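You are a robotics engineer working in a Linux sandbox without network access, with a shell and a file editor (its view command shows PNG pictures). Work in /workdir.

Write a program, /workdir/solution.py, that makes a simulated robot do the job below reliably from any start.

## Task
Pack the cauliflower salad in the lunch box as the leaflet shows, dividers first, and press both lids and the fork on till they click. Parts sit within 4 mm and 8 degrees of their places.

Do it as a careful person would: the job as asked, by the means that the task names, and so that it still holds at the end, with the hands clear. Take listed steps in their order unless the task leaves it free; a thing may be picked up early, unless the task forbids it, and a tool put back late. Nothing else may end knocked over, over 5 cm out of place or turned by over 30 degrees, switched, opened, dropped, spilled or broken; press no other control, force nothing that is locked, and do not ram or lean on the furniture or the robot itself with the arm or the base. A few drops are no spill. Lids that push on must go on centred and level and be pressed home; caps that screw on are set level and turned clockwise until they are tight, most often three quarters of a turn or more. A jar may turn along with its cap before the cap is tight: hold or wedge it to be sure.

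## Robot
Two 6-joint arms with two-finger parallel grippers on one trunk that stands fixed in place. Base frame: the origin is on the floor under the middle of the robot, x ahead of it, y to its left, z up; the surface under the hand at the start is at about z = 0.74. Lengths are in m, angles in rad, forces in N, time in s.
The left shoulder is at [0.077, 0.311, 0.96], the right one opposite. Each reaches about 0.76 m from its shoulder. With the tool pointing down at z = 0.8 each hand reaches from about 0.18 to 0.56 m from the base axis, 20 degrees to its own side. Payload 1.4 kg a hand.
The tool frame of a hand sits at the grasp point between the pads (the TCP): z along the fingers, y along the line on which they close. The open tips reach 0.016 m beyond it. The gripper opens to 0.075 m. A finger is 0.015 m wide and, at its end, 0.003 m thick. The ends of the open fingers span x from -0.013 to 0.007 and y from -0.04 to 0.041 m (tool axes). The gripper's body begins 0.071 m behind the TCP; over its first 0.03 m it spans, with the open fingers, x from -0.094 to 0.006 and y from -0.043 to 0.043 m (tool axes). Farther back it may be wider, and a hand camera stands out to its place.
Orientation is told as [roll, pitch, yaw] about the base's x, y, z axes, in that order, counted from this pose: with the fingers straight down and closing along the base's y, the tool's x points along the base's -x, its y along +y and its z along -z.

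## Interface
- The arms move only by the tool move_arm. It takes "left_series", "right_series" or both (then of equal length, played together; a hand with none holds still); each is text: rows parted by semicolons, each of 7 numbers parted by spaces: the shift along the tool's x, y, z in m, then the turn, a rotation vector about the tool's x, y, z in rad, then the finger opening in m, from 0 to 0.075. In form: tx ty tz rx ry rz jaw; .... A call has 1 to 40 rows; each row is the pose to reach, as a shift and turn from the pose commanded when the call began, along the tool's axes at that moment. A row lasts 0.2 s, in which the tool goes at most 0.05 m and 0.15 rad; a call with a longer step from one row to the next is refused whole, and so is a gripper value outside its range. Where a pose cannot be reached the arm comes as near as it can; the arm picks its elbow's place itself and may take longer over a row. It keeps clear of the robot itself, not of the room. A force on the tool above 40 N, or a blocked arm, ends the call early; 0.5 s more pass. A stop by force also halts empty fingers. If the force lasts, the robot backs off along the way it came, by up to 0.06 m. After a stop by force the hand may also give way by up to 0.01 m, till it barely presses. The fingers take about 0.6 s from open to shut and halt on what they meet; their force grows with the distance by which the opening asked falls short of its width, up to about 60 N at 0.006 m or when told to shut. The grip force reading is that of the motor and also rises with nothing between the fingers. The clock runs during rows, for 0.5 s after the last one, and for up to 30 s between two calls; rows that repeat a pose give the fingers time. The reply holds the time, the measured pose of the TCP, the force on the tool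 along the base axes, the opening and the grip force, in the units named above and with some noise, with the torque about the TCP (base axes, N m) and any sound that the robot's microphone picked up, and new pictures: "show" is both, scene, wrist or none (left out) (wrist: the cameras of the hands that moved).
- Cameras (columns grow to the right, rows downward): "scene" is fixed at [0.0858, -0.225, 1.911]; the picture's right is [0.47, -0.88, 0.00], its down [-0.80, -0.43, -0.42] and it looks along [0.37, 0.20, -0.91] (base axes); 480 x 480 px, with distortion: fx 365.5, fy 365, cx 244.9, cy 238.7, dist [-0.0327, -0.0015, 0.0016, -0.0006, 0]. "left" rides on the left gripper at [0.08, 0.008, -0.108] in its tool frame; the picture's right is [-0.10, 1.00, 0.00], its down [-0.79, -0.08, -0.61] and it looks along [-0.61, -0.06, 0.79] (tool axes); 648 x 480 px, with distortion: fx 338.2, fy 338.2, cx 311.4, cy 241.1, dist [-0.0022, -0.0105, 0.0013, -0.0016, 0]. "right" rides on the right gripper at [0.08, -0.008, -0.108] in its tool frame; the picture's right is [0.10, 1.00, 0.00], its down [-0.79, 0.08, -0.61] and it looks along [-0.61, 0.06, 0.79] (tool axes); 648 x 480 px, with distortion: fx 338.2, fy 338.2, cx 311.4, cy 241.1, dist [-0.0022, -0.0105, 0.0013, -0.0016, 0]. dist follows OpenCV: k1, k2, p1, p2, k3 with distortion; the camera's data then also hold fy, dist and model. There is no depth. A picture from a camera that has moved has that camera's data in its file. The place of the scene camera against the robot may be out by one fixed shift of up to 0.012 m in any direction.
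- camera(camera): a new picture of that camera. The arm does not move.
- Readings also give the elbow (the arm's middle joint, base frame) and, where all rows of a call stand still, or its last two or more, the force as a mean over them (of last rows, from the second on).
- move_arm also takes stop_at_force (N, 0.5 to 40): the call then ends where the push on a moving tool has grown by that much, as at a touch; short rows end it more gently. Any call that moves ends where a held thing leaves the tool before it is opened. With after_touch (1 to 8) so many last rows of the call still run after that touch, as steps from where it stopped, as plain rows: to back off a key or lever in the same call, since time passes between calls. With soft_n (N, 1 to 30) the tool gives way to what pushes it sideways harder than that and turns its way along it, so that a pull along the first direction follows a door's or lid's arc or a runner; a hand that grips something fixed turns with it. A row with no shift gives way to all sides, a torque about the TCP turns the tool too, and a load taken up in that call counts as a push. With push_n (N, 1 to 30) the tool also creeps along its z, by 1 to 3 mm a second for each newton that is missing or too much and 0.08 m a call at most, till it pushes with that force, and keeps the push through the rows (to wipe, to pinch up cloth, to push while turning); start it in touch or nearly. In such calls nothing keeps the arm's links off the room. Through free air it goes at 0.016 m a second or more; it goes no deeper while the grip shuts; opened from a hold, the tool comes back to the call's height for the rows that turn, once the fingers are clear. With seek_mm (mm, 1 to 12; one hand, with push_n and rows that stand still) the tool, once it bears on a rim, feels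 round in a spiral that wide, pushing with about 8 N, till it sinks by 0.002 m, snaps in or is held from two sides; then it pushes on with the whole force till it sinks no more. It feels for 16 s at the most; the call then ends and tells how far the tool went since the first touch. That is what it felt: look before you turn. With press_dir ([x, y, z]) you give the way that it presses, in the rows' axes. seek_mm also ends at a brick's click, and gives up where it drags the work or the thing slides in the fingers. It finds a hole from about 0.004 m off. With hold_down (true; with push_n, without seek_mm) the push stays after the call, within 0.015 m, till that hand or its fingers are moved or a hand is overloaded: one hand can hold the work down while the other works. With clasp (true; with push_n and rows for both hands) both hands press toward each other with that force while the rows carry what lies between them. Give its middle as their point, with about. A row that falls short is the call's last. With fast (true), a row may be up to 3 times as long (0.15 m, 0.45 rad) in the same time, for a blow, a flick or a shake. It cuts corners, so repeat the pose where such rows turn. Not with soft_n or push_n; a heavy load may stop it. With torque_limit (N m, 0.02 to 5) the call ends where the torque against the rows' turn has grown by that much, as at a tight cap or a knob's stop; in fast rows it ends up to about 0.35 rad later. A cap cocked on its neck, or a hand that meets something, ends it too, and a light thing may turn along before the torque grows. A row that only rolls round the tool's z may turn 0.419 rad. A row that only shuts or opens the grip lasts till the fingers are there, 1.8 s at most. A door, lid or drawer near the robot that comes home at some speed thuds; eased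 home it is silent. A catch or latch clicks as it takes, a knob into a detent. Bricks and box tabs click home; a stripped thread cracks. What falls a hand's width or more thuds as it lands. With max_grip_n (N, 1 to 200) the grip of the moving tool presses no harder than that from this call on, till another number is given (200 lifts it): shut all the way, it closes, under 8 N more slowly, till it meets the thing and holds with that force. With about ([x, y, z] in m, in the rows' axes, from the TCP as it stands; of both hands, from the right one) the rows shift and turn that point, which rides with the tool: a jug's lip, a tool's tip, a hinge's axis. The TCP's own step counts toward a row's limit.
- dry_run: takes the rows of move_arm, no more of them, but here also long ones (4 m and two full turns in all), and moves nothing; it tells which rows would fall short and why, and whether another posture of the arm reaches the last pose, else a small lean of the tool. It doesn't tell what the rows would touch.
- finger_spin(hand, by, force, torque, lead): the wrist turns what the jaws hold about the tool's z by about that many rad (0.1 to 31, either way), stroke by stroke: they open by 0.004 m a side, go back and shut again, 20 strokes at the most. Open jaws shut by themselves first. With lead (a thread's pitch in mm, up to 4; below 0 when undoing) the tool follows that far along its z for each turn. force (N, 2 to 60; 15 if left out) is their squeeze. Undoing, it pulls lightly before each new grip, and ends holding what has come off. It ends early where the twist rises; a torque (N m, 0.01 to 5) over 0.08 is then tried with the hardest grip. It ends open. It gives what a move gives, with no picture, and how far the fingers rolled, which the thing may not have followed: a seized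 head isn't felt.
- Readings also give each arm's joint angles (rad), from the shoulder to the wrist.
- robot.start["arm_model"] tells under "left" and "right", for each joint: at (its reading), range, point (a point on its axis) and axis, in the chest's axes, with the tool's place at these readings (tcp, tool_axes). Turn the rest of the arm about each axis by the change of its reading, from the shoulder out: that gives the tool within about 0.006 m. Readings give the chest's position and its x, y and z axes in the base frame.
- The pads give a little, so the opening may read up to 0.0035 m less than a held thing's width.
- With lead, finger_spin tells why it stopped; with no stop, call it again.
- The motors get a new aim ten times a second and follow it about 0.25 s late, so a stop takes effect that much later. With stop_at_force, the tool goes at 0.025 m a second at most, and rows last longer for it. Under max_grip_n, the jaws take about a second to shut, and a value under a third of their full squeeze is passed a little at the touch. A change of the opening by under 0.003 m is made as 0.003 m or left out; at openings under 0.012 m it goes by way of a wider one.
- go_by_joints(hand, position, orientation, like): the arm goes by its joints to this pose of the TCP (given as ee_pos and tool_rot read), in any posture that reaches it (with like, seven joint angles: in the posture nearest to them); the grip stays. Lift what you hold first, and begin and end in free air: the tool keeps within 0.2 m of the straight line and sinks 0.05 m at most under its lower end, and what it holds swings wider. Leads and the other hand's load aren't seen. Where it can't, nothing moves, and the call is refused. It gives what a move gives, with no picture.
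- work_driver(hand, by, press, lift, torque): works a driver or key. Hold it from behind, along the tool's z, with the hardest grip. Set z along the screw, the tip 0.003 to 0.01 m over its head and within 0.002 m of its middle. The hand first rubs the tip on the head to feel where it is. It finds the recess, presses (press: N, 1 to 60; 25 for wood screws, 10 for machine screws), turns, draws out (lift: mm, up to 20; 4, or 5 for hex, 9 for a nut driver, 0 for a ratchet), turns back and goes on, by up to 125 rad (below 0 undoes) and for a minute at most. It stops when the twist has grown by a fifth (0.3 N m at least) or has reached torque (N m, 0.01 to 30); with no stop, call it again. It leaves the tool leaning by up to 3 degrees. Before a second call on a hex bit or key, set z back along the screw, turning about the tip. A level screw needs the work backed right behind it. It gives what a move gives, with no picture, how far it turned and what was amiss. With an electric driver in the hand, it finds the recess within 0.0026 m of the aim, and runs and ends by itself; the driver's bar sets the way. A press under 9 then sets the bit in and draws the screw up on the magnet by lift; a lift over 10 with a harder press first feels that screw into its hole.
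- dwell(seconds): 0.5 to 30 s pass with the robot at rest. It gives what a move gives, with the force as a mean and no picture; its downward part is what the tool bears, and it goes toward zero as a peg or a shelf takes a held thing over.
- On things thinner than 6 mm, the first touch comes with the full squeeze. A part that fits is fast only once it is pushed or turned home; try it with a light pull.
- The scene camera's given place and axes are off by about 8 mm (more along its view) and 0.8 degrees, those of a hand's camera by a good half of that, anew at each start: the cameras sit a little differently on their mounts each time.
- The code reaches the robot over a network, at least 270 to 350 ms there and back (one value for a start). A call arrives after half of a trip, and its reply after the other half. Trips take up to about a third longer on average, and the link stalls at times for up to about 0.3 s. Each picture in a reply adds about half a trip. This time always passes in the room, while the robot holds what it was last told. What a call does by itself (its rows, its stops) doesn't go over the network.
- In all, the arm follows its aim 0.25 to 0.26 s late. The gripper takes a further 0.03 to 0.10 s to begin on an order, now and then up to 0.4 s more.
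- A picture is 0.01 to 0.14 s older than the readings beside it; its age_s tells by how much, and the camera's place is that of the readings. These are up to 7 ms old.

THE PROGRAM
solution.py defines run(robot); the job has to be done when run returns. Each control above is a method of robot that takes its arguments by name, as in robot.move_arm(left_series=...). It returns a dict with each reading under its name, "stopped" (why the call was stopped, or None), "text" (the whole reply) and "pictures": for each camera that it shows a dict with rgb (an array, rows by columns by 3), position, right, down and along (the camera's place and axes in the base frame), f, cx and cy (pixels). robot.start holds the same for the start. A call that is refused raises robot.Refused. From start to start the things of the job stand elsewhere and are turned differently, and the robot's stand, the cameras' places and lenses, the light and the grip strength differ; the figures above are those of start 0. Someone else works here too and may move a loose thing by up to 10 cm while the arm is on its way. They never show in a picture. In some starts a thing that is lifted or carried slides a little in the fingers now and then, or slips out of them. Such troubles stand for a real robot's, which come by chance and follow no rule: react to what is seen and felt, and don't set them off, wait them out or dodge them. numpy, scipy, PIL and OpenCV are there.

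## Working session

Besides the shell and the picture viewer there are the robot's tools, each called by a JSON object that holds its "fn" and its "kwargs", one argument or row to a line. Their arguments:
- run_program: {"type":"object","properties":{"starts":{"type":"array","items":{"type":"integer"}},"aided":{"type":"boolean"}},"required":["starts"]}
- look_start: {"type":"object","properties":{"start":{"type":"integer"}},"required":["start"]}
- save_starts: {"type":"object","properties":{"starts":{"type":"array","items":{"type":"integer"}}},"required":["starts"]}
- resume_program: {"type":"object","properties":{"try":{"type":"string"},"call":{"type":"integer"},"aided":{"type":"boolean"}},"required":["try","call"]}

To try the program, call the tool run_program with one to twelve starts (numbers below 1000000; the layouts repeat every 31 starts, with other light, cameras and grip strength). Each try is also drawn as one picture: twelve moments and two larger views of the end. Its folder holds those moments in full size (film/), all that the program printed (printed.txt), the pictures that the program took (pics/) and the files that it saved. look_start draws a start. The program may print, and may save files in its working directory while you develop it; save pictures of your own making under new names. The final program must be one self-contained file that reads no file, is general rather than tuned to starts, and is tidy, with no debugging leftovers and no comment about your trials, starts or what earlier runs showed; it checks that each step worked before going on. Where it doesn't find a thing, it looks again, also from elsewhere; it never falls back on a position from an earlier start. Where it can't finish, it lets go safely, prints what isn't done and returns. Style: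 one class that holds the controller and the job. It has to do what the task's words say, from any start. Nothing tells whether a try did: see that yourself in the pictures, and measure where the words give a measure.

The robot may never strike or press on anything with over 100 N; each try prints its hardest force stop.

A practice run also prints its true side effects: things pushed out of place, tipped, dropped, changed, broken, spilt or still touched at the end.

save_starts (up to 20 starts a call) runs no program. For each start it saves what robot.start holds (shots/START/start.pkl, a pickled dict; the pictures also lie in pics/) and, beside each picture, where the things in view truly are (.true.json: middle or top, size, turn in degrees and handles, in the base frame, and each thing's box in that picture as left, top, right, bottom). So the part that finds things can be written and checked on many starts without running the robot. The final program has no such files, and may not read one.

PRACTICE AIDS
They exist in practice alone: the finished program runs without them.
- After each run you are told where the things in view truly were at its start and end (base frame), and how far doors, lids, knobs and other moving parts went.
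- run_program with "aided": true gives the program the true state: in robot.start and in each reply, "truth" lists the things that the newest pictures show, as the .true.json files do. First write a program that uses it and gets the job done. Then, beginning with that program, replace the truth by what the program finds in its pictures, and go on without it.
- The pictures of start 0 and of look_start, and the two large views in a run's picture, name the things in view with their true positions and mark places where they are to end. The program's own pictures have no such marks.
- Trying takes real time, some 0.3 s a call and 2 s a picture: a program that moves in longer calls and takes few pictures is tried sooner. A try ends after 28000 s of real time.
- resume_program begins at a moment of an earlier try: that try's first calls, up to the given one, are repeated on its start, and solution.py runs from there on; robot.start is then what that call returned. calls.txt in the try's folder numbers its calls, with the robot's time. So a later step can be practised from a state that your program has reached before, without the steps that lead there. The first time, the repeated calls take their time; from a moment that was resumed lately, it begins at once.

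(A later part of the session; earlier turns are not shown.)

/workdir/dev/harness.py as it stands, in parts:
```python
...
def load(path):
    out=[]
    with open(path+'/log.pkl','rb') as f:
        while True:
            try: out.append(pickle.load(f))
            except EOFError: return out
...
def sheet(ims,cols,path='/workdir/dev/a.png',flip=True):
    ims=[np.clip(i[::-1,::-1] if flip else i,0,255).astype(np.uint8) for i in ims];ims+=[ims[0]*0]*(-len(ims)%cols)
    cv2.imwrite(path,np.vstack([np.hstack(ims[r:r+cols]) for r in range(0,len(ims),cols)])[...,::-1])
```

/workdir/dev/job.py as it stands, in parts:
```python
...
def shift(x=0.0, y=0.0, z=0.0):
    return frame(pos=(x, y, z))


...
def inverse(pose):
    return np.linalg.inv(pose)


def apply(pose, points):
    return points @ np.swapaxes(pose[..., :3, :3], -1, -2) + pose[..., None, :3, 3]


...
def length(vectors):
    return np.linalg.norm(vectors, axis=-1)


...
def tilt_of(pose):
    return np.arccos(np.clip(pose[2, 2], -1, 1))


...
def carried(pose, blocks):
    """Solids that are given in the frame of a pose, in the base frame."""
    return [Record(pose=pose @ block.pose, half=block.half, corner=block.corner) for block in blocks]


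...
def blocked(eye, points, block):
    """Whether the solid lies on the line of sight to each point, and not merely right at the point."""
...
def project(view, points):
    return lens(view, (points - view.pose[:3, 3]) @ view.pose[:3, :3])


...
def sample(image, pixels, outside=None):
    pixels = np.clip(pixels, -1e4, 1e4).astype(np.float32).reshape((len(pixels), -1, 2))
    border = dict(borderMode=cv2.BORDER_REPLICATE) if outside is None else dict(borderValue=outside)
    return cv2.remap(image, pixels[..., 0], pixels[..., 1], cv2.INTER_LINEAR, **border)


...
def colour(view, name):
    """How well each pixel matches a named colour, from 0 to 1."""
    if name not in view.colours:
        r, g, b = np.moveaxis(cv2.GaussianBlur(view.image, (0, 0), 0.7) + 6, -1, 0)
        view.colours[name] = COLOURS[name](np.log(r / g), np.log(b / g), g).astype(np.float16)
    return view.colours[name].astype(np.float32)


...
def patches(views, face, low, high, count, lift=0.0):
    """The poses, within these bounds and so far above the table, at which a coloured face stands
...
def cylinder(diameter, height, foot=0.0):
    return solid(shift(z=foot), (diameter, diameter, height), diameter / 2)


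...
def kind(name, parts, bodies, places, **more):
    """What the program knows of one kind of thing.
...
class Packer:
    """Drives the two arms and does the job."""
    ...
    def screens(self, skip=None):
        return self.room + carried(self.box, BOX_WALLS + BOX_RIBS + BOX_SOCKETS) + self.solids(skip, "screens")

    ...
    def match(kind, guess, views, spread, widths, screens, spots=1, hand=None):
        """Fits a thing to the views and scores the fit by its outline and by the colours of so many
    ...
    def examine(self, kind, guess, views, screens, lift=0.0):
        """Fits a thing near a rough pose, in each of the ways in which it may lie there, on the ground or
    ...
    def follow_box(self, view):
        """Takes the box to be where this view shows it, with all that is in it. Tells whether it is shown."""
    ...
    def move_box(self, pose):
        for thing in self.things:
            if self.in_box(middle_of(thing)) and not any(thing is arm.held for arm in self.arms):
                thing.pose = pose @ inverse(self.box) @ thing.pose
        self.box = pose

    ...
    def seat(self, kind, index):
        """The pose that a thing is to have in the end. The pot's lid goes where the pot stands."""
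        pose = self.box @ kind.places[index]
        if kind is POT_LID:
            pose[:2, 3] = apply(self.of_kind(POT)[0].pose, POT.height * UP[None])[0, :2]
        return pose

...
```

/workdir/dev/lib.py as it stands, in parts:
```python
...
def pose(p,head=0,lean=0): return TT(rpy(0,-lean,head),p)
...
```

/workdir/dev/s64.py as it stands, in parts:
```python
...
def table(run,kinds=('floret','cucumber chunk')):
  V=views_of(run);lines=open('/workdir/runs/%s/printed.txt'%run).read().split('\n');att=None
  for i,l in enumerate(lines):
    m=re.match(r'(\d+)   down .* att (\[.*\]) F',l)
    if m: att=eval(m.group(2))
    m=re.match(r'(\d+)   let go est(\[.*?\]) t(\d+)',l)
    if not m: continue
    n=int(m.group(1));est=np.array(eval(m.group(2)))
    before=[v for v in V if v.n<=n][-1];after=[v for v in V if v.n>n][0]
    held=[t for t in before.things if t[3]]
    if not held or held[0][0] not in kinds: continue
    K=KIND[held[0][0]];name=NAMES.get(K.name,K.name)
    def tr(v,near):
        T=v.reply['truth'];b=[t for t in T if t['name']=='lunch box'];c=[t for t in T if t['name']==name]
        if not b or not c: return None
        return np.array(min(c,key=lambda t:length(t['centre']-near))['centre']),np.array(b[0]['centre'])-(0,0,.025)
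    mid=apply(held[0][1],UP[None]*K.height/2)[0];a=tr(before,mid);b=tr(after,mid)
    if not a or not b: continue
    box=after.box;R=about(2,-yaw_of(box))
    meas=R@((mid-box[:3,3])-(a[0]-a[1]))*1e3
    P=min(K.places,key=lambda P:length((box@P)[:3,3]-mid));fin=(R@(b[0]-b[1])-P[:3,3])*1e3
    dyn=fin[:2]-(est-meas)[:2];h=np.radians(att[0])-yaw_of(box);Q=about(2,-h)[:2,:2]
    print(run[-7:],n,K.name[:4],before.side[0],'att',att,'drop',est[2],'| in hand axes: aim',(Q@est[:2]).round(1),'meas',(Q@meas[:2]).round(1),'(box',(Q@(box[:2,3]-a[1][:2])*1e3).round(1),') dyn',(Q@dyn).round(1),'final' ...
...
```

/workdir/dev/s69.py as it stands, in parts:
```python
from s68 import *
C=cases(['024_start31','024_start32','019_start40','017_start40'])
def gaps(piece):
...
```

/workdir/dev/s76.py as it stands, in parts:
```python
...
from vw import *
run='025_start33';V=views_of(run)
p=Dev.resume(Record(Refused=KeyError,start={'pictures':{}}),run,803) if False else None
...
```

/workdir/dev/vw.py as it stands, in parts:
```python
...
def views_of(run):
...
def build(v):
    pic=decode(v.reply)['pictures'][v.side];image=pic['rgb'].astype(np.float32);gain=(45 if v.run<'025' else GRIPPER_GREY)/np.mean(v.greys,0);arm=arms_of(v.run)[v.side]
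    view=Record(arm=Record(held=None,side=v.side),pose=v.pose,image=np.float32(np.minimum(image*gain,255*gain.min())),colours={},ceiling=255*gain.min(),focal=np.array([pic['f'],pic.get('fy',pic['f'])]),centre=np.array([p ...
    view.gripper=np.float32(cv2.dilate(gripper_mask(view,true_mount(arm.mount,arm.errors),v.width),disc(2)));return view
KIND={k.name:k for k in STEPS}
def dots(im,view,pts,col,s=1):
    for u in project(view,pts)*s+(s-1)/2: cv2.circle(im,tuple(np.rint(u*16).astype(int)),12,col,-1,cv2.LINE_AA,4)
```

View /workdir/runs/029_start37/film.png

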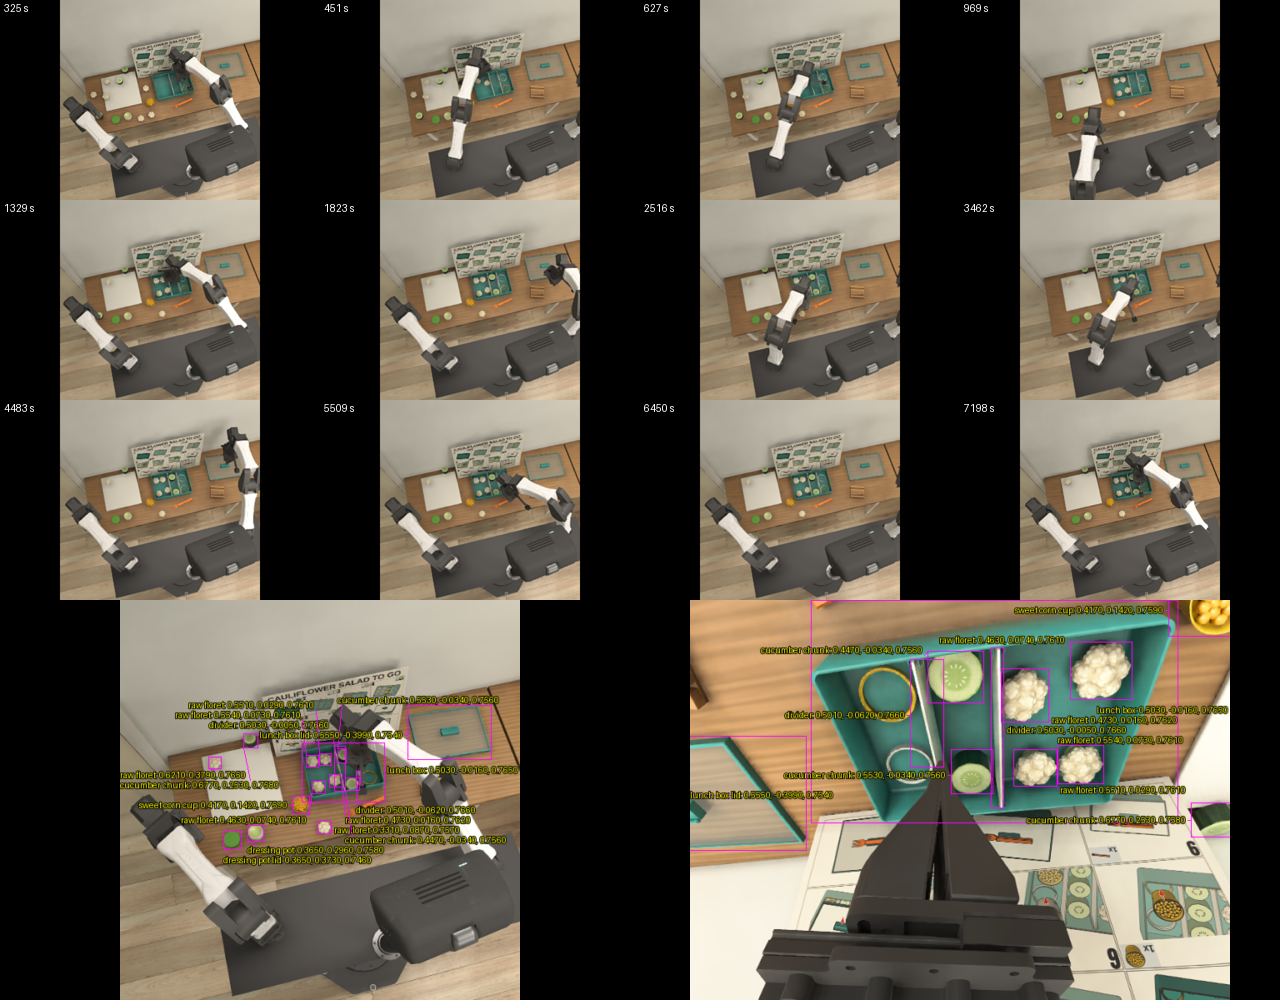

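```bash
cd /workdir && cat dev/src/b_pics.py && cat dev/vw.py && cat dev/s49.py
```

```text
# ---------------------------------------------------------------------------------- pictures

def lens(view, points):
    """Pixels of points that are given in the camera's own frame."""
    x, y = np.moveaxis(points[..., :2] / np.maximum(points[..., 2:], 1e-3), -1, 0)
    k1, k2, p1, p2, k3 = view.dist
    r = np.minimum(x * x + y * y, 2.5)
    gain = 1 + r * (k1 + r * (k2 + r * k3))
    bent = np.stack([x * gain + 2 * p1 * x * y + p2 * (r + 2 * x * x),
                     y * gain + 2 * p2 * x * y + p1 * (r + 2 * y * y)], -1)
    return bent * view.focal + view.centre


def project(view, points):
    return lens(view, (points - view.pose[:3, 3]) @ view.pose[:3, :3])


def rays(view, pixels):
    matrix = np.array([[view.focal[0], 0, view.centre[0]], [0, view.focal[1], view.centre[1]], [0, 0, 1]])
    flat = cv2.undistortPoints(np.array(pixels, float).reshape(-1, 1, 2), matrix, view.dist).reshape(-1, 2)
    return np.c_[flat, np.ones(len(flat))] @ view.pose[:3, :3].T


def on_height(view, pixels, z):
    """Where the pixels' lines of sight meet a level plane."""
    way = rays(view, pixels)
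    return view.pose[:3, 3] + way * ((z - view.pose[2, 3]) / np.minimum(way[:, 2], -0.05))[:, None]


def in_view(view, point):
    """Whether the point is in the picture and not behind the gripper."""
    ahead = unit(point - view.pose[:3, 3]) @ view.pose[:3, 2] > 0.5
    return ahead and sample(view.gripper, project(view, point[None]), outside=1.0).item() < 0.5


def sample(image, pixels, outside=None):
    pixels = np.clip(pixels, -1e4, 1e4).astype(np.float32).reshape((len(pixels), -1, 2))
    border = dict(borderMode=cv2.BORDER_REPLICATE) if outside is None else dict(borderValue=outside)
    return cv2.remap(image, pixels[..., 0], pixels[..., 1], cv2.INTER_LINEAR, **border)


def ramp(values, low, high):
    return np.clip((values - low) / (high - low), 0, 1).astype(np.float32)


def disc(radius):
    return cv2.getStructuringElement(cv2.MORPH_ELLIPSE, (2 * radius + 1, 2 * radius + 1))


def blobs(mask, least):
    """The pixels (column, row) of each connected patch of at least that area, the largest first."""
    count, labels, stats, _ = cv2.connectedComponentsWithStats(mask.astype(np.uint8))
    order = sorted(range(1, count), key=lambda i: -stats[i, cv2.CC_STAT_AREA])
    return [np.argwhere(labels == i)[:, ::-1] for i in order if stats[i, cv2.CC_STAT_AREA] >= least]


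def band(values, a, b, c, d):
    return ramp(values, a, b) * ramp(values, d, c)


def colour(view, name):
    """How well each pixel matches a named colour, from 0 to 1."""
    if name not in view.colours:
        r, g, b = np.moveaxis(cv2.GaussianBlur(view.image, (0, 0), 0.7) + 6, -1, 0)
        view.colours[name] = COLOURS[name](np.log(r / g), np.log(b / g), g).astype(np.float16)
    return view.colours[name].astype(np.float32)


# By the logarithms of red and of blue over green, and by brightness, in pictures that give the gripper this grey.
GRIPPER_GREY = 42.5
COLOURS = {
    "teal": lambda r, b, g: ramp(r - np.minimum(b + 0.1, 0), -0.13, -0.32),
    "not teal": lambda r, b, g: 1 - COLOURS["teal"](r, b, g),
    "white": lambda r, b, g: band(r, -0.45, -0.25, 0.08, 0.16) * ramp(b, -0.24, -0.14) * ramp(g, 55, 80),
    "cream": lambda r, b, g: band(r + 0.7 * b, -0.4, -0.22, -0.01, 0.03) * band(b, -0.26, -0.19, -0.05, -0.015)
                             * ramp(g, 50, 75),
    "pale green": lambda r, b, g: band(r, -0.33, -0.24, -0.03, 0.03) * band(b, -0.62, -0.52, -0.17, -0.09)
                                  * ramp(g, 65, 95),
    "stalk": lambda r, b, g: ramp(r + b, -0.11, -0.16) * band(b, -0.5, -0.4, -0.15, -0.11) * band(r, -0.3, -0.2, 0.12, 0.17),
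    "dark green": lambda r, b, g: band(r - 0.3 * b, -0.42, -0.3, 0.3, 0.4) * ramp(r + b, -0.1, -0.22) * ramp(g, 85, 60),
    "cucumber": lambda r, b, g: np.maximum(COLOURS["pale green"](r, b, g), COLOURS["dark green"](r, b, g)),
    "pot": lambda r, b, g: np.maximum(COLOURS["pale green"](r, b, g), COLOURS["white"](r, b, g)),
    "green": lambda r, b, g: ramp(r, 0.0, -0.2) * ramp(b, -0.45, -0.62) * ramp(g, 25, 40),
    "yellow": lambda r, b, g: band(r, -0.2, -0.05, 0.4, 0.48) * ramp(b, -0.45, -0.7),
    "orange": lambda r, b, g: ramp(r, 0.27, 0.4) * ramp(b + 3 * r, -0.1, 0.2),
}


def cleared(view):
    """The view with the contrast restored that the box's hazy lid takes away."""
    return Record(**{**vars(view), "image": np.clip(125 + 1.7 * (view.image - 125), 0, 255), "colours": {}, "ceiling": 255})


def gripper_mask(view, mount, jaw):
    """Where the fingers and the gripper's body cover the picture."""
    cuts = finger(jaw, np.array([16.0, 3, -10, -19, -31, -50, -70]))
    pieces = [np.vstack(pair) * (1, side, 1) for pair in zip(cuts, cuts[1:]) for side in (1, -1)]
    pieces.append(np.vstack([grid([-94, 6], [-20, 20], [-62]), grid([-94, 6], [-42, 42], [-70, -86])]))
    mask = np.zeros(view.image.shape[:2], np.uint8)
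    for corners in pieces:
        pixels = lens(view, apply(inverse(mount), corners / 1000))
        cv2.fillConvexPoly(mask, cv2.convexHull(np.int32(np.rint(pixels))), 1)
    return mask


def grey_of(pixels):
    """The mean colour of the gripper's pixels, without glints and stray background."""
    light = pixels.sum(1)
    return pixels[light < 1.5 * np.median(light)].mean(0)


def fingertip_pixels(views):
    """The two fingertips: what stays dark while the background changes from picture to picture."""
    light = np.max([view.image.max(2) for view in views], 0).astype(np.float32)
    soft = cv2.GaussianBlur(light, (0, 0), 1)
    dark = soft < np.median(soft[440:, 250:400]) + 45
    pixels = blobs(cv2.morphologyEx(dark.astype(np.uint8), cv2.MORPH_OPEN, disc(2)), 1)[0]
    tips = []
    for half in (pixels[pixels[:, 0] < 310], pixels[pixels[:, 0] >= 310]):
        u, v = np.rint(half[half[:, 1] <= half[:, 1].min() + 1].mean(0)).astype(int)
        patch = cv2.resize(light[v - 9:v + 12, u - 12:u + 13], None, fx=8, fy=8, interpolation=cv2.INTER_CUBIC)
        rows, columns = np.nonzero(patch < (np.median(patch[:32]) + patch[120:].min()) / 2)
        top = np.sort(rows)[20]
        tips.append((np.array([columns[rows < top + 16].mean(), top]) + 0.5) / 8 - 0.5 + (u - 12, v - 9))
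    return np.array(tips)


def find_edges(view, name, pixels, normals, width):
    """The best edge along each outward normal: how far off it is, its merit, and whether the place
    is in view and not lost in glare. An edge counts most where the named colour ends at it."""
    steps = np.arange(-width - 4, width + 4.01, 0.5)
    strip = pixels[:, None] + steps[:, None] * normals[:, None]
    hidden = cv2.dilate(sample(view.gripper, strip, outside=1.0), np.ones((1, 11), np.uint8)) > 0
    kernel = np.float32([[1, 1, 1, 1, 1, 0, -1, -1, -1, -1, -1]]) / 5
    across = sample(view.image, strip)
    middle = len(steps) // 2
    shown = ~hidden[:, middle] & (across[:, middle - 4:middle + 5].min((1, 2)) < 0.96 * view.ceiling)
    change = cv2.filter2D(np.log(across + 25), -1, kernel)
    contrast = np.hypot(change.mean(2), 2.5 * np.ptp(change, axis=2))
    fall = cv2.filter2D(sample(colour(view, name), strip), -1, kernel)
    merit = ramp(contrast, 0.05, 0.2) * (0.4 + 0.6 * np.minimum(1.25 * fall, 1))
    merit[hidden] = merit[:, :8] = merit[:, -8:] = 0
    rank = merit * (1 - 0.3 * np.abs(steps) / steps[-1]) * (1 + 0.3 * np.sqrt(contrast))
    best, each = np.clip(rank.argmax(1), 8, len(steps) - 9), np.arange(len(pixels))
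    across = across[each[:, None], best[:, None] + np.arange(-5, 6)]
    outer = across[:, -2:].mean(1, keepdims=True)
    jump = across[:, :2].mean(1, keepdims=True) - outer
    cover = np.clip(((across - outer) * jump).sum(-1) / ((jump ** 2).sum(-1) + 1e-6), 0, 1)
    return steps[best] + (cover.sum(1) - 5.5) / 2, merit[each, best], shown


def outline(view, corners, spacing):
    """Evenly spaced points on the outline of a convex body, with the outward normals in the picture."""
    eye = view.pose[:3, 3]
    shadow = (corners[:, :2] - eye[:2]) / np.maximum(eye[2] - corners[:, 2:], 0.005)
    hull = corners[cv2.convexHull(np.float32(shadow), returnPoints=False).ravel()]
    sides = np.roll(hull, -1, 0) - hull
    run = np.r_[0, np.cumsum(length(sides))]
    along = np.arange(spacing / 2, run[-1], spacing)
    index = np.searchsorted(run, along) - 1
    points = hull[index] + unit(sides[index]) * (along - run[index])[:, None]
    tangent = unit(project(view, points + 1e-4 * unit(sides[index])) - project(view, points))
    return points, np.c_[-tangent[:, 1], tangent[:, 0]]


def part(corners, name, spacing=0.002, above=-1.0, weight=1.0, behind=(), rough=0.0):
    """A convex piece of a thing, its colour and how rough its outline is. That counts from a height
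    on, and where it is not behind the solids that stand for other pieces."""
    return Record(corners=corners, colour=name, spacing=spacing, above=above, weight=weight, behind=behind, rough=rough)


def edge_marks(view, pose, piece, width, screens):
    """Points of a part's outline with the edges that the picture shows near them."""
    points, normals = outline(view, apply(pose, piece.corners), piece.spacing)
    own, pixels, eye = apply(inverse(pose), points), project(view, points), view.pose[:3, 3]
    scale = max(width / 6, 0.5, piece.rough * view.focal[0] / length(pose[:3, 3] - eye))
    gaps, merit, shown = find_edges(view, piece.colour, pixels, normals, max(width, int(3 * scale)))
    wanted = own[:, 2] > piece.above
    free = wanted & ((points - eye) @ view.pose[:3, 2] > 0.03)
    for block in list(screens) + carried(pose, piece.behind):
        free &= ~blocked(eye, points, block)
    good = free & (merit > 0.25)
    return Record(view=view, own=own[good], normals=normals[good], edges=(pixels + gaps[:, None] * normals)[good],
                  merit=merit[good], weight=piece.weight, scale=np.full(good.sum(), scale),
                  wanted=wanted.sum(), visible=(free & (shown | good)).sum())


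def fit(views, guess, parts, spread, widths, screens=(), axes=np.eye(3)):
    """Moves a pose till the outlines of its parts lie on the edges in the pictures.

    spread is the uncertainty of the guess along and about the axes, widths are the search widths in
    pixels, and screens are solids that may hide the thing. Also tells how much of the outline was
    in view, as a part (seen) and in points (visible), and the share of that which was matched.
    """
    root = np.kron(np.eye(2), axes) / spread
    pose, prior = guess, root @ root.T
    for width in widths:
        marks = [edge_marks(view, pose, piece, width, screens) for view in views for piece in parts]
        visible = sum(mark.visible for mark in marks)
        seen = visible / max(sum(mark.wanted for mark in marks), 1)
        if sum(len(mark.own) for mark in marks) < 6:
            return Record(pose=guess, information=prior, share=0.0, seen=seen, visible=visible)
        merit = np.concatenate([mark.merit for mark in marks])
        trust = np.concatenate([mark.merit * mark.weight for mark in marks]) ** 2
        scale, firm = np.concatenate([mark.scale for mark in marks]), prior * (10 if width > 10 else 1)
        for _ in range(4):
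            misses, rows = [], []
            for mark in marks:
                points = apply(pose, mark.own)
                along = (project(mark.view, points + np.eye(4, 3)[:, None] * 1e-5) - mark.edges) * mark.normals
                slope = (along[:3] - along[3]).sum(-1).T / 1e-5
                misses.append(along[3].sum(-1))
                rows.append(np.c_[slope, np.cross(points - pose[:3, 3], slope)])
            misses, rows = np.concatenate(misses), np.vstack(rows)
            weights = trust / (scale ** 2 + misses ** 2)
            information = rows.T @ (rows * weights[:, None]) + firm
            pose = moved(pose, -np.linalg.solve(information, rows.T @ (weights * misses) + firm @ offset(pose, guess)))
    share = merit[np.abs(misses) < 2.5 * scale].sum() / visible
    return Record(pose=pose, information=information, share=share, seen=seen, visible=visible)


def spot(points, name, poor=0.1, good=0.5, behind=()):
    """Points within a thing, the colour that they show, and what share of it is poor or good."""
    return Record(points=points, colour=name, poor=poor, good=good, behind=behind)


def filling(views, pose, area, screens):
    """How well the pictures show the colour of a spot, from 0 to 1."""
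    points = apply(pose, area.points)
    count = len(points) / 8
    total = count * (0.25 * area.poor + 0.75 * area.good)
    for view in views:
        pixels = project(view, points)
        free = sample(view.gripper, pixels, outside=1.0).ravel() < 0.5
        for block in list(screens) + carried(pose, area.behind):
            free &= ~blocked(view.pose[:3, 3], points, block)
        total, count = total + sample(colour(view, area.colour), pixels).ravel()[free].sum(), count + free.sum()
    return float(ramp(total / count, area.poor, area.good))


def evidence(views, name, xs, ys, height):
    """A map of a level plane: how well the views agree that each cell has this colour."""
    cells, total, weights = grid(xs, ys, [TABLE + height]), 0, 0
    for view in views:
        way = cells - view.pose[:3, 3]
        pixels = project(view, cells).reshape(len(xs), len(ys), 2)
        weight = ((unit(way) @ view.pose[:3, 2] > 0.5) / np.maximum(length(way), 0.25) ** 3).reshape(pixels.shape[:2])
        weight *= 1 - sample(view.gripper, pixels, outside=1.0)
        total, weights = total + weight * sample(colour(view, name), pixels), weights + weight
    return np.float32(total / (weights + 2))


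def patches(views, face, low, high, count, lift=0.0):
    """The poses, within these bounds and so far above the table, at which a coloured face stands
    out most from its surround."""
    cell = 0.002
    rim = int(max(face.size) / 2 / cell) + 12
    steps = np.arange(-rim, rim + 1) * cell
    xs, ys = (np.arange(a + steps[0], b + steps[-1], cell) for a, b in zip(low, high))
    seen = evidence(views, face.colour, xs, ys, face.height + lift)
    xs, ys, scores = xs[rim:-rim], ys[rim:-rim], []
    yaws = np.arange(0, np.pi, 0.05) if face.size[0] != face.size[1] else [0.0]
    for yaw in yaws:
        shape = solid(level(0, 0, -0.5, yaw), (*face.size, 1), face.corner)
        gap = distance(grid(steps, steps, [0]), shape).reshape(len(steps), -1)
        inside, around = gap < 0, (gap > 0.012) & (gap < 0.022)
        kernel = np.float32(inside / inside.sum() - 0.8 * around / around.sum())
        scores.append(cv2.filter2D(seen, -1, kernel)[rim:-rim, rim:-rim])
    score, turn, poses = np.max(scores, 0), np.argmax(scores, 0), []
    while len(poses) < count and score.max() > 0.2:
        i, j = np.unravel_index(score.argmax(), score.shape)
        poses.append(level(xs[i], ys[j], TABLE + lift, yaws[turn[i, j]]))
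        shape = solid(raised(poses[-1], -0.5), (*face.size, 1), face.corner)
        score[distance(grid(xs, ys, [TABLE]), shape).reshape(score.shape) < 0.016] = 0
    return poses
"""Views of a dev run, rebuilt from its log."""
from devrun import *
def views_of(run):
    L=load('/workdir/runs/'+run);out=[];f=open('/workdir/runs/%s/views.pkl'%run,'rb')
    recs=[]
    while True:
        try: recs.append(pickle.load(f))
        except EOFError: break
    cams=[i for i,(a,b,r) in enumerate(L) if a=='camera' and b['camera']!='scene']
    base=recs[0][0]-cams[0]
    for n,side,pose,tool,box,things,grip,greys,width in recs:
        out.append(Record(run=run,n=n,side=side,pose=pose,tool=tool,box=box,things=things,grip=grip,greys=greys,width=width,reply=L[n-base][2]))
    return out
_ARMS={}
def arms_of(run):
    if run not in _ARMS: _ARMS[run]={a.side:a for a in pickle.load(open(sorted(glob.glob('/workdir/runs/%s/ck*.pkl'%run))[0],'rb'))['arms']}
    return _ARMS[run]
def build(v):
    pic=decode(v.reply)['pictures'][v.side];image=pic['rgb'].astype(np.float32);gain=(45 if v.run<'025' else GRIPPER_GREY)/np.mean(v.greys,0);arm=arms_of(v.run)[v.side]
    view=Record(arm=Record(held=None,side=v.side),pose=v.pose,image=np.float32(np.minimum(image*gain,255*gain.min())),colours={},ceiling=255*gain.min(),focal=np.array([pic['f'],pic.get('fy',pic['f'])]),centre=np.array([pic['cx'],pic['cy']]),dist=np.array(pic['dist']))
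    view.gripper=np.float32(cv2.dilate(gripper_mask(view,true_mount(arm.mount,arm.errors),v.width),disc(2)));return view
KIND={k.name:k for k in STEPS}
def dots(im,view,pts,col,s=1):
    for u in project(view,pts)*s+(s-1)/2: cv2.circle(im,tuple(np.rint(u*16).astype(int)),12,col,-1,cv2.LINE_AA,4)
from vw import *
run=sys.argv[1];ns=[int(a) for a in sys.argv[2:]]
ims=[]
V=views_of(run)
for i,v in enumerate(V):
    if v.n not in ns: continue
    view=build(v);im=np.clip(view.image*1.0,0,255).astype(np.uint8).copy()
    nxt=V[min(i+1,len(V)-1)]
    for k,P,pl,h in v.things:
        if k in('floret','cucumber chunk') and not h: continue
        for piece in KIND[k].parts:
            if in_view(view,P[:3,3]) or h: dots(im,view,outline(view,apply(P,piece.corners),.004)[0],(255,0,0) if h else (0,0,255))
    dots(im,view,outline(view,apply(v.box,BOX_SHELL.corners),.008)[0],(255,255,0))
    ims.append(im)
sheet(ims,2)
```

```bash
cd /workdir && ls -la runs/029_start37/log.pkl runs/029_start37/views.pkl && du -sh runs && df -h . | tail -1 && cat dev/harness.py && cat > dev/s82.py <<'E'
from vw import *
run='029_start37';V={v.n:v for v in views_of(run)}
ns=[n for n in V if 733<n<=739];print(ns)
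views=[build(V[n]) for n in ns]
S=pickle.load(open('/workdir/runs/%s/ck654.pkl'%run,'rb'));p=Packer.__new__(Packer);p.__dict__.update(S)
for t in p.things: t.kind=KIND[t.kind.name]
p.move_box(V[ns[-1]].box)
for v in views: print(p.follow_box(v));v.box=p.box
for v in views: v.pose=p.box@inverse(v.box)@v.pose
guess=p.seat(CUCUMBER,1)@shift(-.004,-.002)
f=p.match(CUCUMBER,guess,views,[.01,.01,.002,.003,.003,.001],(16,10,7,6),p.screens(),2);print(f.share,f.seen,f.fills,f.score)
ims=[]
for v in views:
    im=np.clip(v.image*1.0,0,255).astype(np.uint8).copy();c=project(v,f.pose[None,:3,3])[0].astype(int)
    area=CUCUMBER.inside[1];pts=apply(f.pose,area.points);free=np.ones(len(pts),bool)
    for b in list(p.screens())+carried(f.pose,area.behind): free&=~blocked(v.pose[:3,3],pts,b)
    print(free.sum(),sample(colour(v,'dark green'),project(v,pts[free])).mean() if free.any() else None, sample(v.image,project(v,pts[free])).reshape(-1,3)[::4].round() if free.any() else '')
    big=cv2.resize(im,None,fx=3,fy=3,interpolation=cv2.INTER_CUBIC);dots(big,v,pts[free],(255,0,0),3)
    x,y=np.clip(c*3-220,0,(648*3-440,480*3-440));ims.append(big[y:y+440,x:x+440])
sheet(ims,3)
E
cd dev && OMP_NUM_THREADS=1 python s82.py
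```

```text
-rw-r--r-- 1 agent agent 397250140 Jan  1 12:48 runs/029_start37/log.pkl
-rw-r--r-- 1 agent agent   3732630 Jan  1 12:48 runs/029_start37/views.pkl
3.9G	runs
/dev/vda        252G  5.3G   76G   7% /
"""Development only: records every call, and keeps checkpoints for resume_program."""
import pickle,sys,os,time,traceback,cv2,numpy as np
np.set_printoptions(precision=4,suppress=True,linewidth=170)
class Rec:
    def __init__(s,robot):
        s.r=robot;s.Refused=robot.Refused;s.start=robot.start;s.n=0;s.f=open('log.pkl','wb');s.truth=robot.start.get('truth');s.put('start',{},robot.start);s.last=robot.start
    def put(s,name,kw,r):
        r=dict(r);r['pictures']={k:{**p,'rgb':cv2.imencode('.png',p['rgb'],[cv2.IMWRITE_PNG_COMPRESSION,1])[1]} for k,p in (r.get('pictures') or {}).items()}
        pickle.dump((name,kw,r),s.f);s.f.flush()
    def __getattr__(s,name):
        def call(**kw):
            r=getattr(s.r,name)(**kw);s.n+=1;s.put(name,kw,r);s.last=r
            if r.get('truth'): s.truth=r['truth']
            notes=[l for l in r['text'].split('\n') if l and not l.startswith(('left_','right_','chest','time','stops so','left joints allow','right joints allow'))]
            if notes and name!='camera': print('   !',s.n,name,notes)
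            return r
        return call
def load(path):
    out=[]
    with open(path+'/log.pkl','rb') as f:
        while True:
            try: out.append(pickle.load(f))
            except EOFError: return out
def decode(r):
    r=dict(r);r['pictures']={k:{**p,'rgb':cv2.imdecode(p['rgb'],1)} for k,p in r['pictures'].items()};return r
class Replay:
    def __init__(s,path,at=0): s.L=load(path);s.start=decode(s.L[0][2]);s.n=at;s.Refused=KeyError;s.truth=None
    def __getattr__(s,name):
        def call(**kw):
            s.n+=1;assert s.L[s.n][0]==name,(s.n,name,s.L[s.n][0]);r=decode(s.L[s.n][2]);s.truth=r.get('truth') or s.truth;s.last=r;return r
        return call
def sheet(ims,cols,path='/workdir/dev/a.png',flip=True):
    ims=[np.clip(i[::-1,::-1] if flip else i,0,255).astype(np.uint8) for i in ims];ims+=[ims[0]*0]*(-len(ims)%cols)
    cv2.imwrite(path,np.vstack([np.hstack(ims[r:r+cols]) for r in range(0,len(ims),cols)])[...,::-1])
[735, 737, 739]
True
True
True
0.8966863783832374 0.7376543209876543 [1.0, 0.28882038593292236] 0.2589813058654411
22 0.048417274 [[165. 187. 150.]
 [ 27.  54.  52.]
 [138. 156. 122.]
 [136. 163. 124.]
 [ 59.  70.  55.]
 [132. 151. 117.]]
25 0.21797995 [[140. 158. 127.]
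 [ 92. 105. 100.]
 [117. 134. 102.]
 [125. 146. 112.]
 [ 40.  46.  41.]
 [ 88. 105.  76.]
 [138. 155. 123.]]
28 0.053491227 [[133. 152. 118.]
 [ 23.  43.  30.]
 [ 34.  60.  48.]
 [138. 157. 123.]
 [101. 123.  86.]
 [ 16.  36.  22.]
 [ 48.  71.  51.]]
```

View /workdir/dev/a.png

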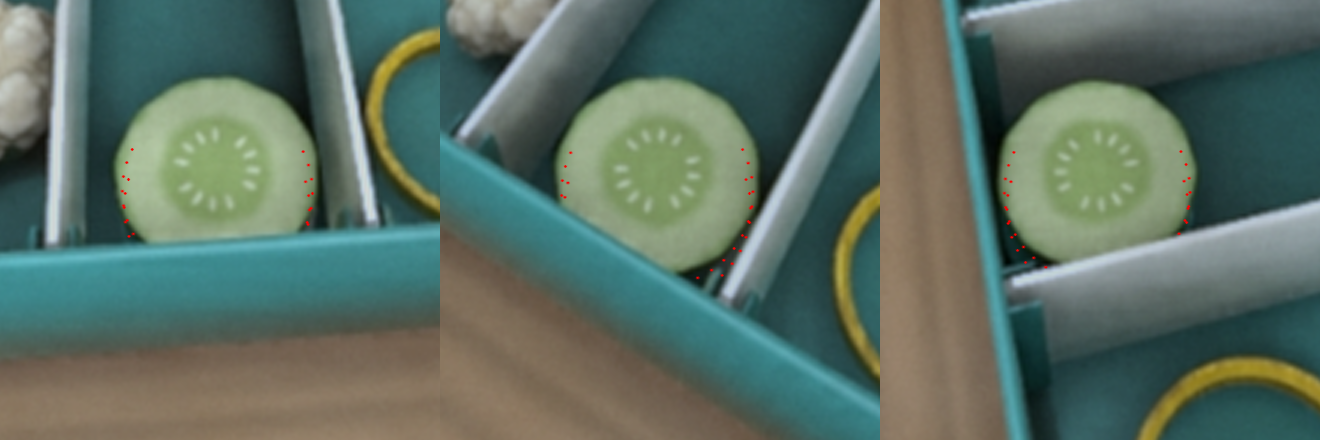

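```bash
cd /workdir/dev && cat > s83.py <<'E'
from vw import *
import re
def packer(run,ck):
    S=pickle.load(open('/workdir/runs/%s/%s'%(run,ck),'rb'));p=Packer.__new__(Packer);p.__dict__.update(S)
    for t in p.things: t.kind=KIND[t.kind.name]
    p.refuted=[];return p
for run,rng in (('024_start31',None),('024_start32',None),('025_start33',None),('025_start34',None),('025_start35',None),('025_start36',None),('027_start37',None),('029_start37',(739,759)),('029_start37',(759,779)),('029_start37',(733,739))):
    txt=open('/workdir/runs/%s/printed.txt'%run).read()
    if rng is None:
        a=int(re.search(r'(\d+) SURVEY',txt).group(1));b=int(re.search(r'(\d+)   missing',txt).group(1));ck=sorted(glob.glob('/workdir/runs/%s/ck*.pkl'%run),key=lambda f:int(re.findall(r'ck(\d+)',f)[0]))[0].split('/')[-1]
    else: (a,b),ck=rng,'ck654.pkl'
    V=[v for v in views_of(run) if a<v.n<=b][-9:];views=[build(v) for v in V];truth={(t['name'],tuple(np.round(t['centre'],3))):t for v in V for t in v.reply.get('truth',[])}.values()
    p=packer(run,ck);p.move_box(V[-1].box);p.things=[t for t in p.things if t.place is not None and t.kind is not CUCUMBER]
    for dia in (.036,.042):
        CUCUMBER.inside[1].behind=[cylinder(dia,.024)]
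        o=[]
        for g in patches(views,CUCUMBER.face,p.board[:2,3]+TABLE_LOW,p.board[:2,3]+TABLE_HIGH,8):
            f=p.examine(CUCUMBER,g,views,p.screens());m=apply(f.pose,UP[None]*.012)[0]
            t=min(truth,key=lambda t:length(t['centre']-m));d=length(t['centre']-m)
            if f.score>.1 or (t['name'][:3]=='cuc' and d<.02): o.append('%s:%.2f(t%d/%d)'%(t['name'][:8] if d<.02 else '-',f.score,np.degrees(tilt_of(f.pose)),t['tilt']))
        print(run,dia,' '.join(o),flush=True)
E
OMP_NUM_THREADS=1 python s83.py
```

```text
024_start31 0.036 cucumber:0.92(t0/0) cucumber:0.70(t0/0) cucumber:0.33(t92/0) cucumber:0.63(t21/22) cucumber:0.52(t0/0)
024_start31 0.042 cucumber:0.92(t0/0) cucumber:0.70(t0/0) cucumber:0.32(t92/0) cucumber:0.63(t21/22) cucumber:0.52(t0/0)
024_start32 0.036 cucumber:0.99(t0/0) cucumber:0.86(t0/0) cucumber:0.96(t0/0) cucumber:0.92(t0/0)
024_start32 0.042 cucumber:0.99(t0/0) cucumber:0.86(t0/0) cucumber:0.96(t0/0) cucumber:0.92(t0/0)
025_start33 0.036 cucumber:0.89(t0/0) cucumber:0.97(t0/0) cucumber:0.93(t0/0) cucumber:0.91(t0/0) cucumber:0.98(t0/0) cucumber:0.84(t0/0)
025_start33 0.042 cucumber:0.89(t0/0) cucumber:0.97(t0/0) cucumber:0.93(t0/0) cucumber:0.91(t0/0) cucumber:0.98(t0/0) cucumber:0.84(t0/0)
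025_start34 0.036 cucumber:0.96(t0/0) cucumber:0.99(t0/0) cucumber:0.97(t0/0) -:0.29(t89/0)
025_start34 0.042 cucumber:0.96(t0/0) cucumber:0.99(t0/0) cucumber:0.97(t0/0) -:0.29(t89/0)
025_start35 0.036 cucumber:0.75(t9/12) cucumber:0.97(t0/0) cucumber:0.84(t0/0) cucumber:0.79(t0/0)
025_start35 0.042 cucumber:0.75(t9/12) cucumber:0.97(t0/0) cucumber:0.84(t0/0) cucumber:0.79(t0/0)
025_start36 0.036 cucumber:0.98(t0/0) cucumber:0.62(t0/0) cucumber:0.89(t0/0) cucumber:0.14(t0/0)
025_start36 0.042 cucumber:0.98(t0/0) cucumber:0.62(t0/0) cucumber:0.89(t0/0) cucumber:0.13(t0/0)
027_start37 0.036 cucumber:0.97(t0/0) cucumber:0.91(t0/0) cucumber:0.88(t8/9) cucumber:0.88(t10/9) cucumber:0.90(t0/0)
027_start37 0.042 cucumber:0.97(t0/0) cucumber:0.91(t0/0) cucumber:0.88(t8/9) cucumber:0.88(t10/9) cucumber:0.90(t0/0)
029_start37 0.036 cucumber:0.87(t9/10) cucumber:0.28(t0/0) cucumber:0.43(t0/0) cucumber:0.86(t10/10) cucumber:0.11(t0/0)
029_start37 0.042 cucumber:0.87(t9/10) cucumber:0.57(t0/0) cucumber:0.47(t0/0) cucumber:0.86(t10/10) cucumber:0.06(t0/0)
029_start37 0.036 cucumber:0.48(t0/0) cucumber:0.86(t8/10) cucumber:0.26(t0/0) cucumber:0.78(t11/10)
029_start37 0.042 cucumber:0.46(t0/0) cucumber:0.86(t8/10) cucumber:0.67(t0/0) cucumber:0.78(t11/10)
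029_start37 0.036 cucumber:0.59(t0/0) cucumber:0.24(t0/0) cucumber:0.72(t10/10) -:0.74(t11/10)
029_start37 0.042 cucumber:0.50(t0/0) cucumber:0.78(t0/0) cucumber:0.72(t10/10) -:0.74(t11/10)
```

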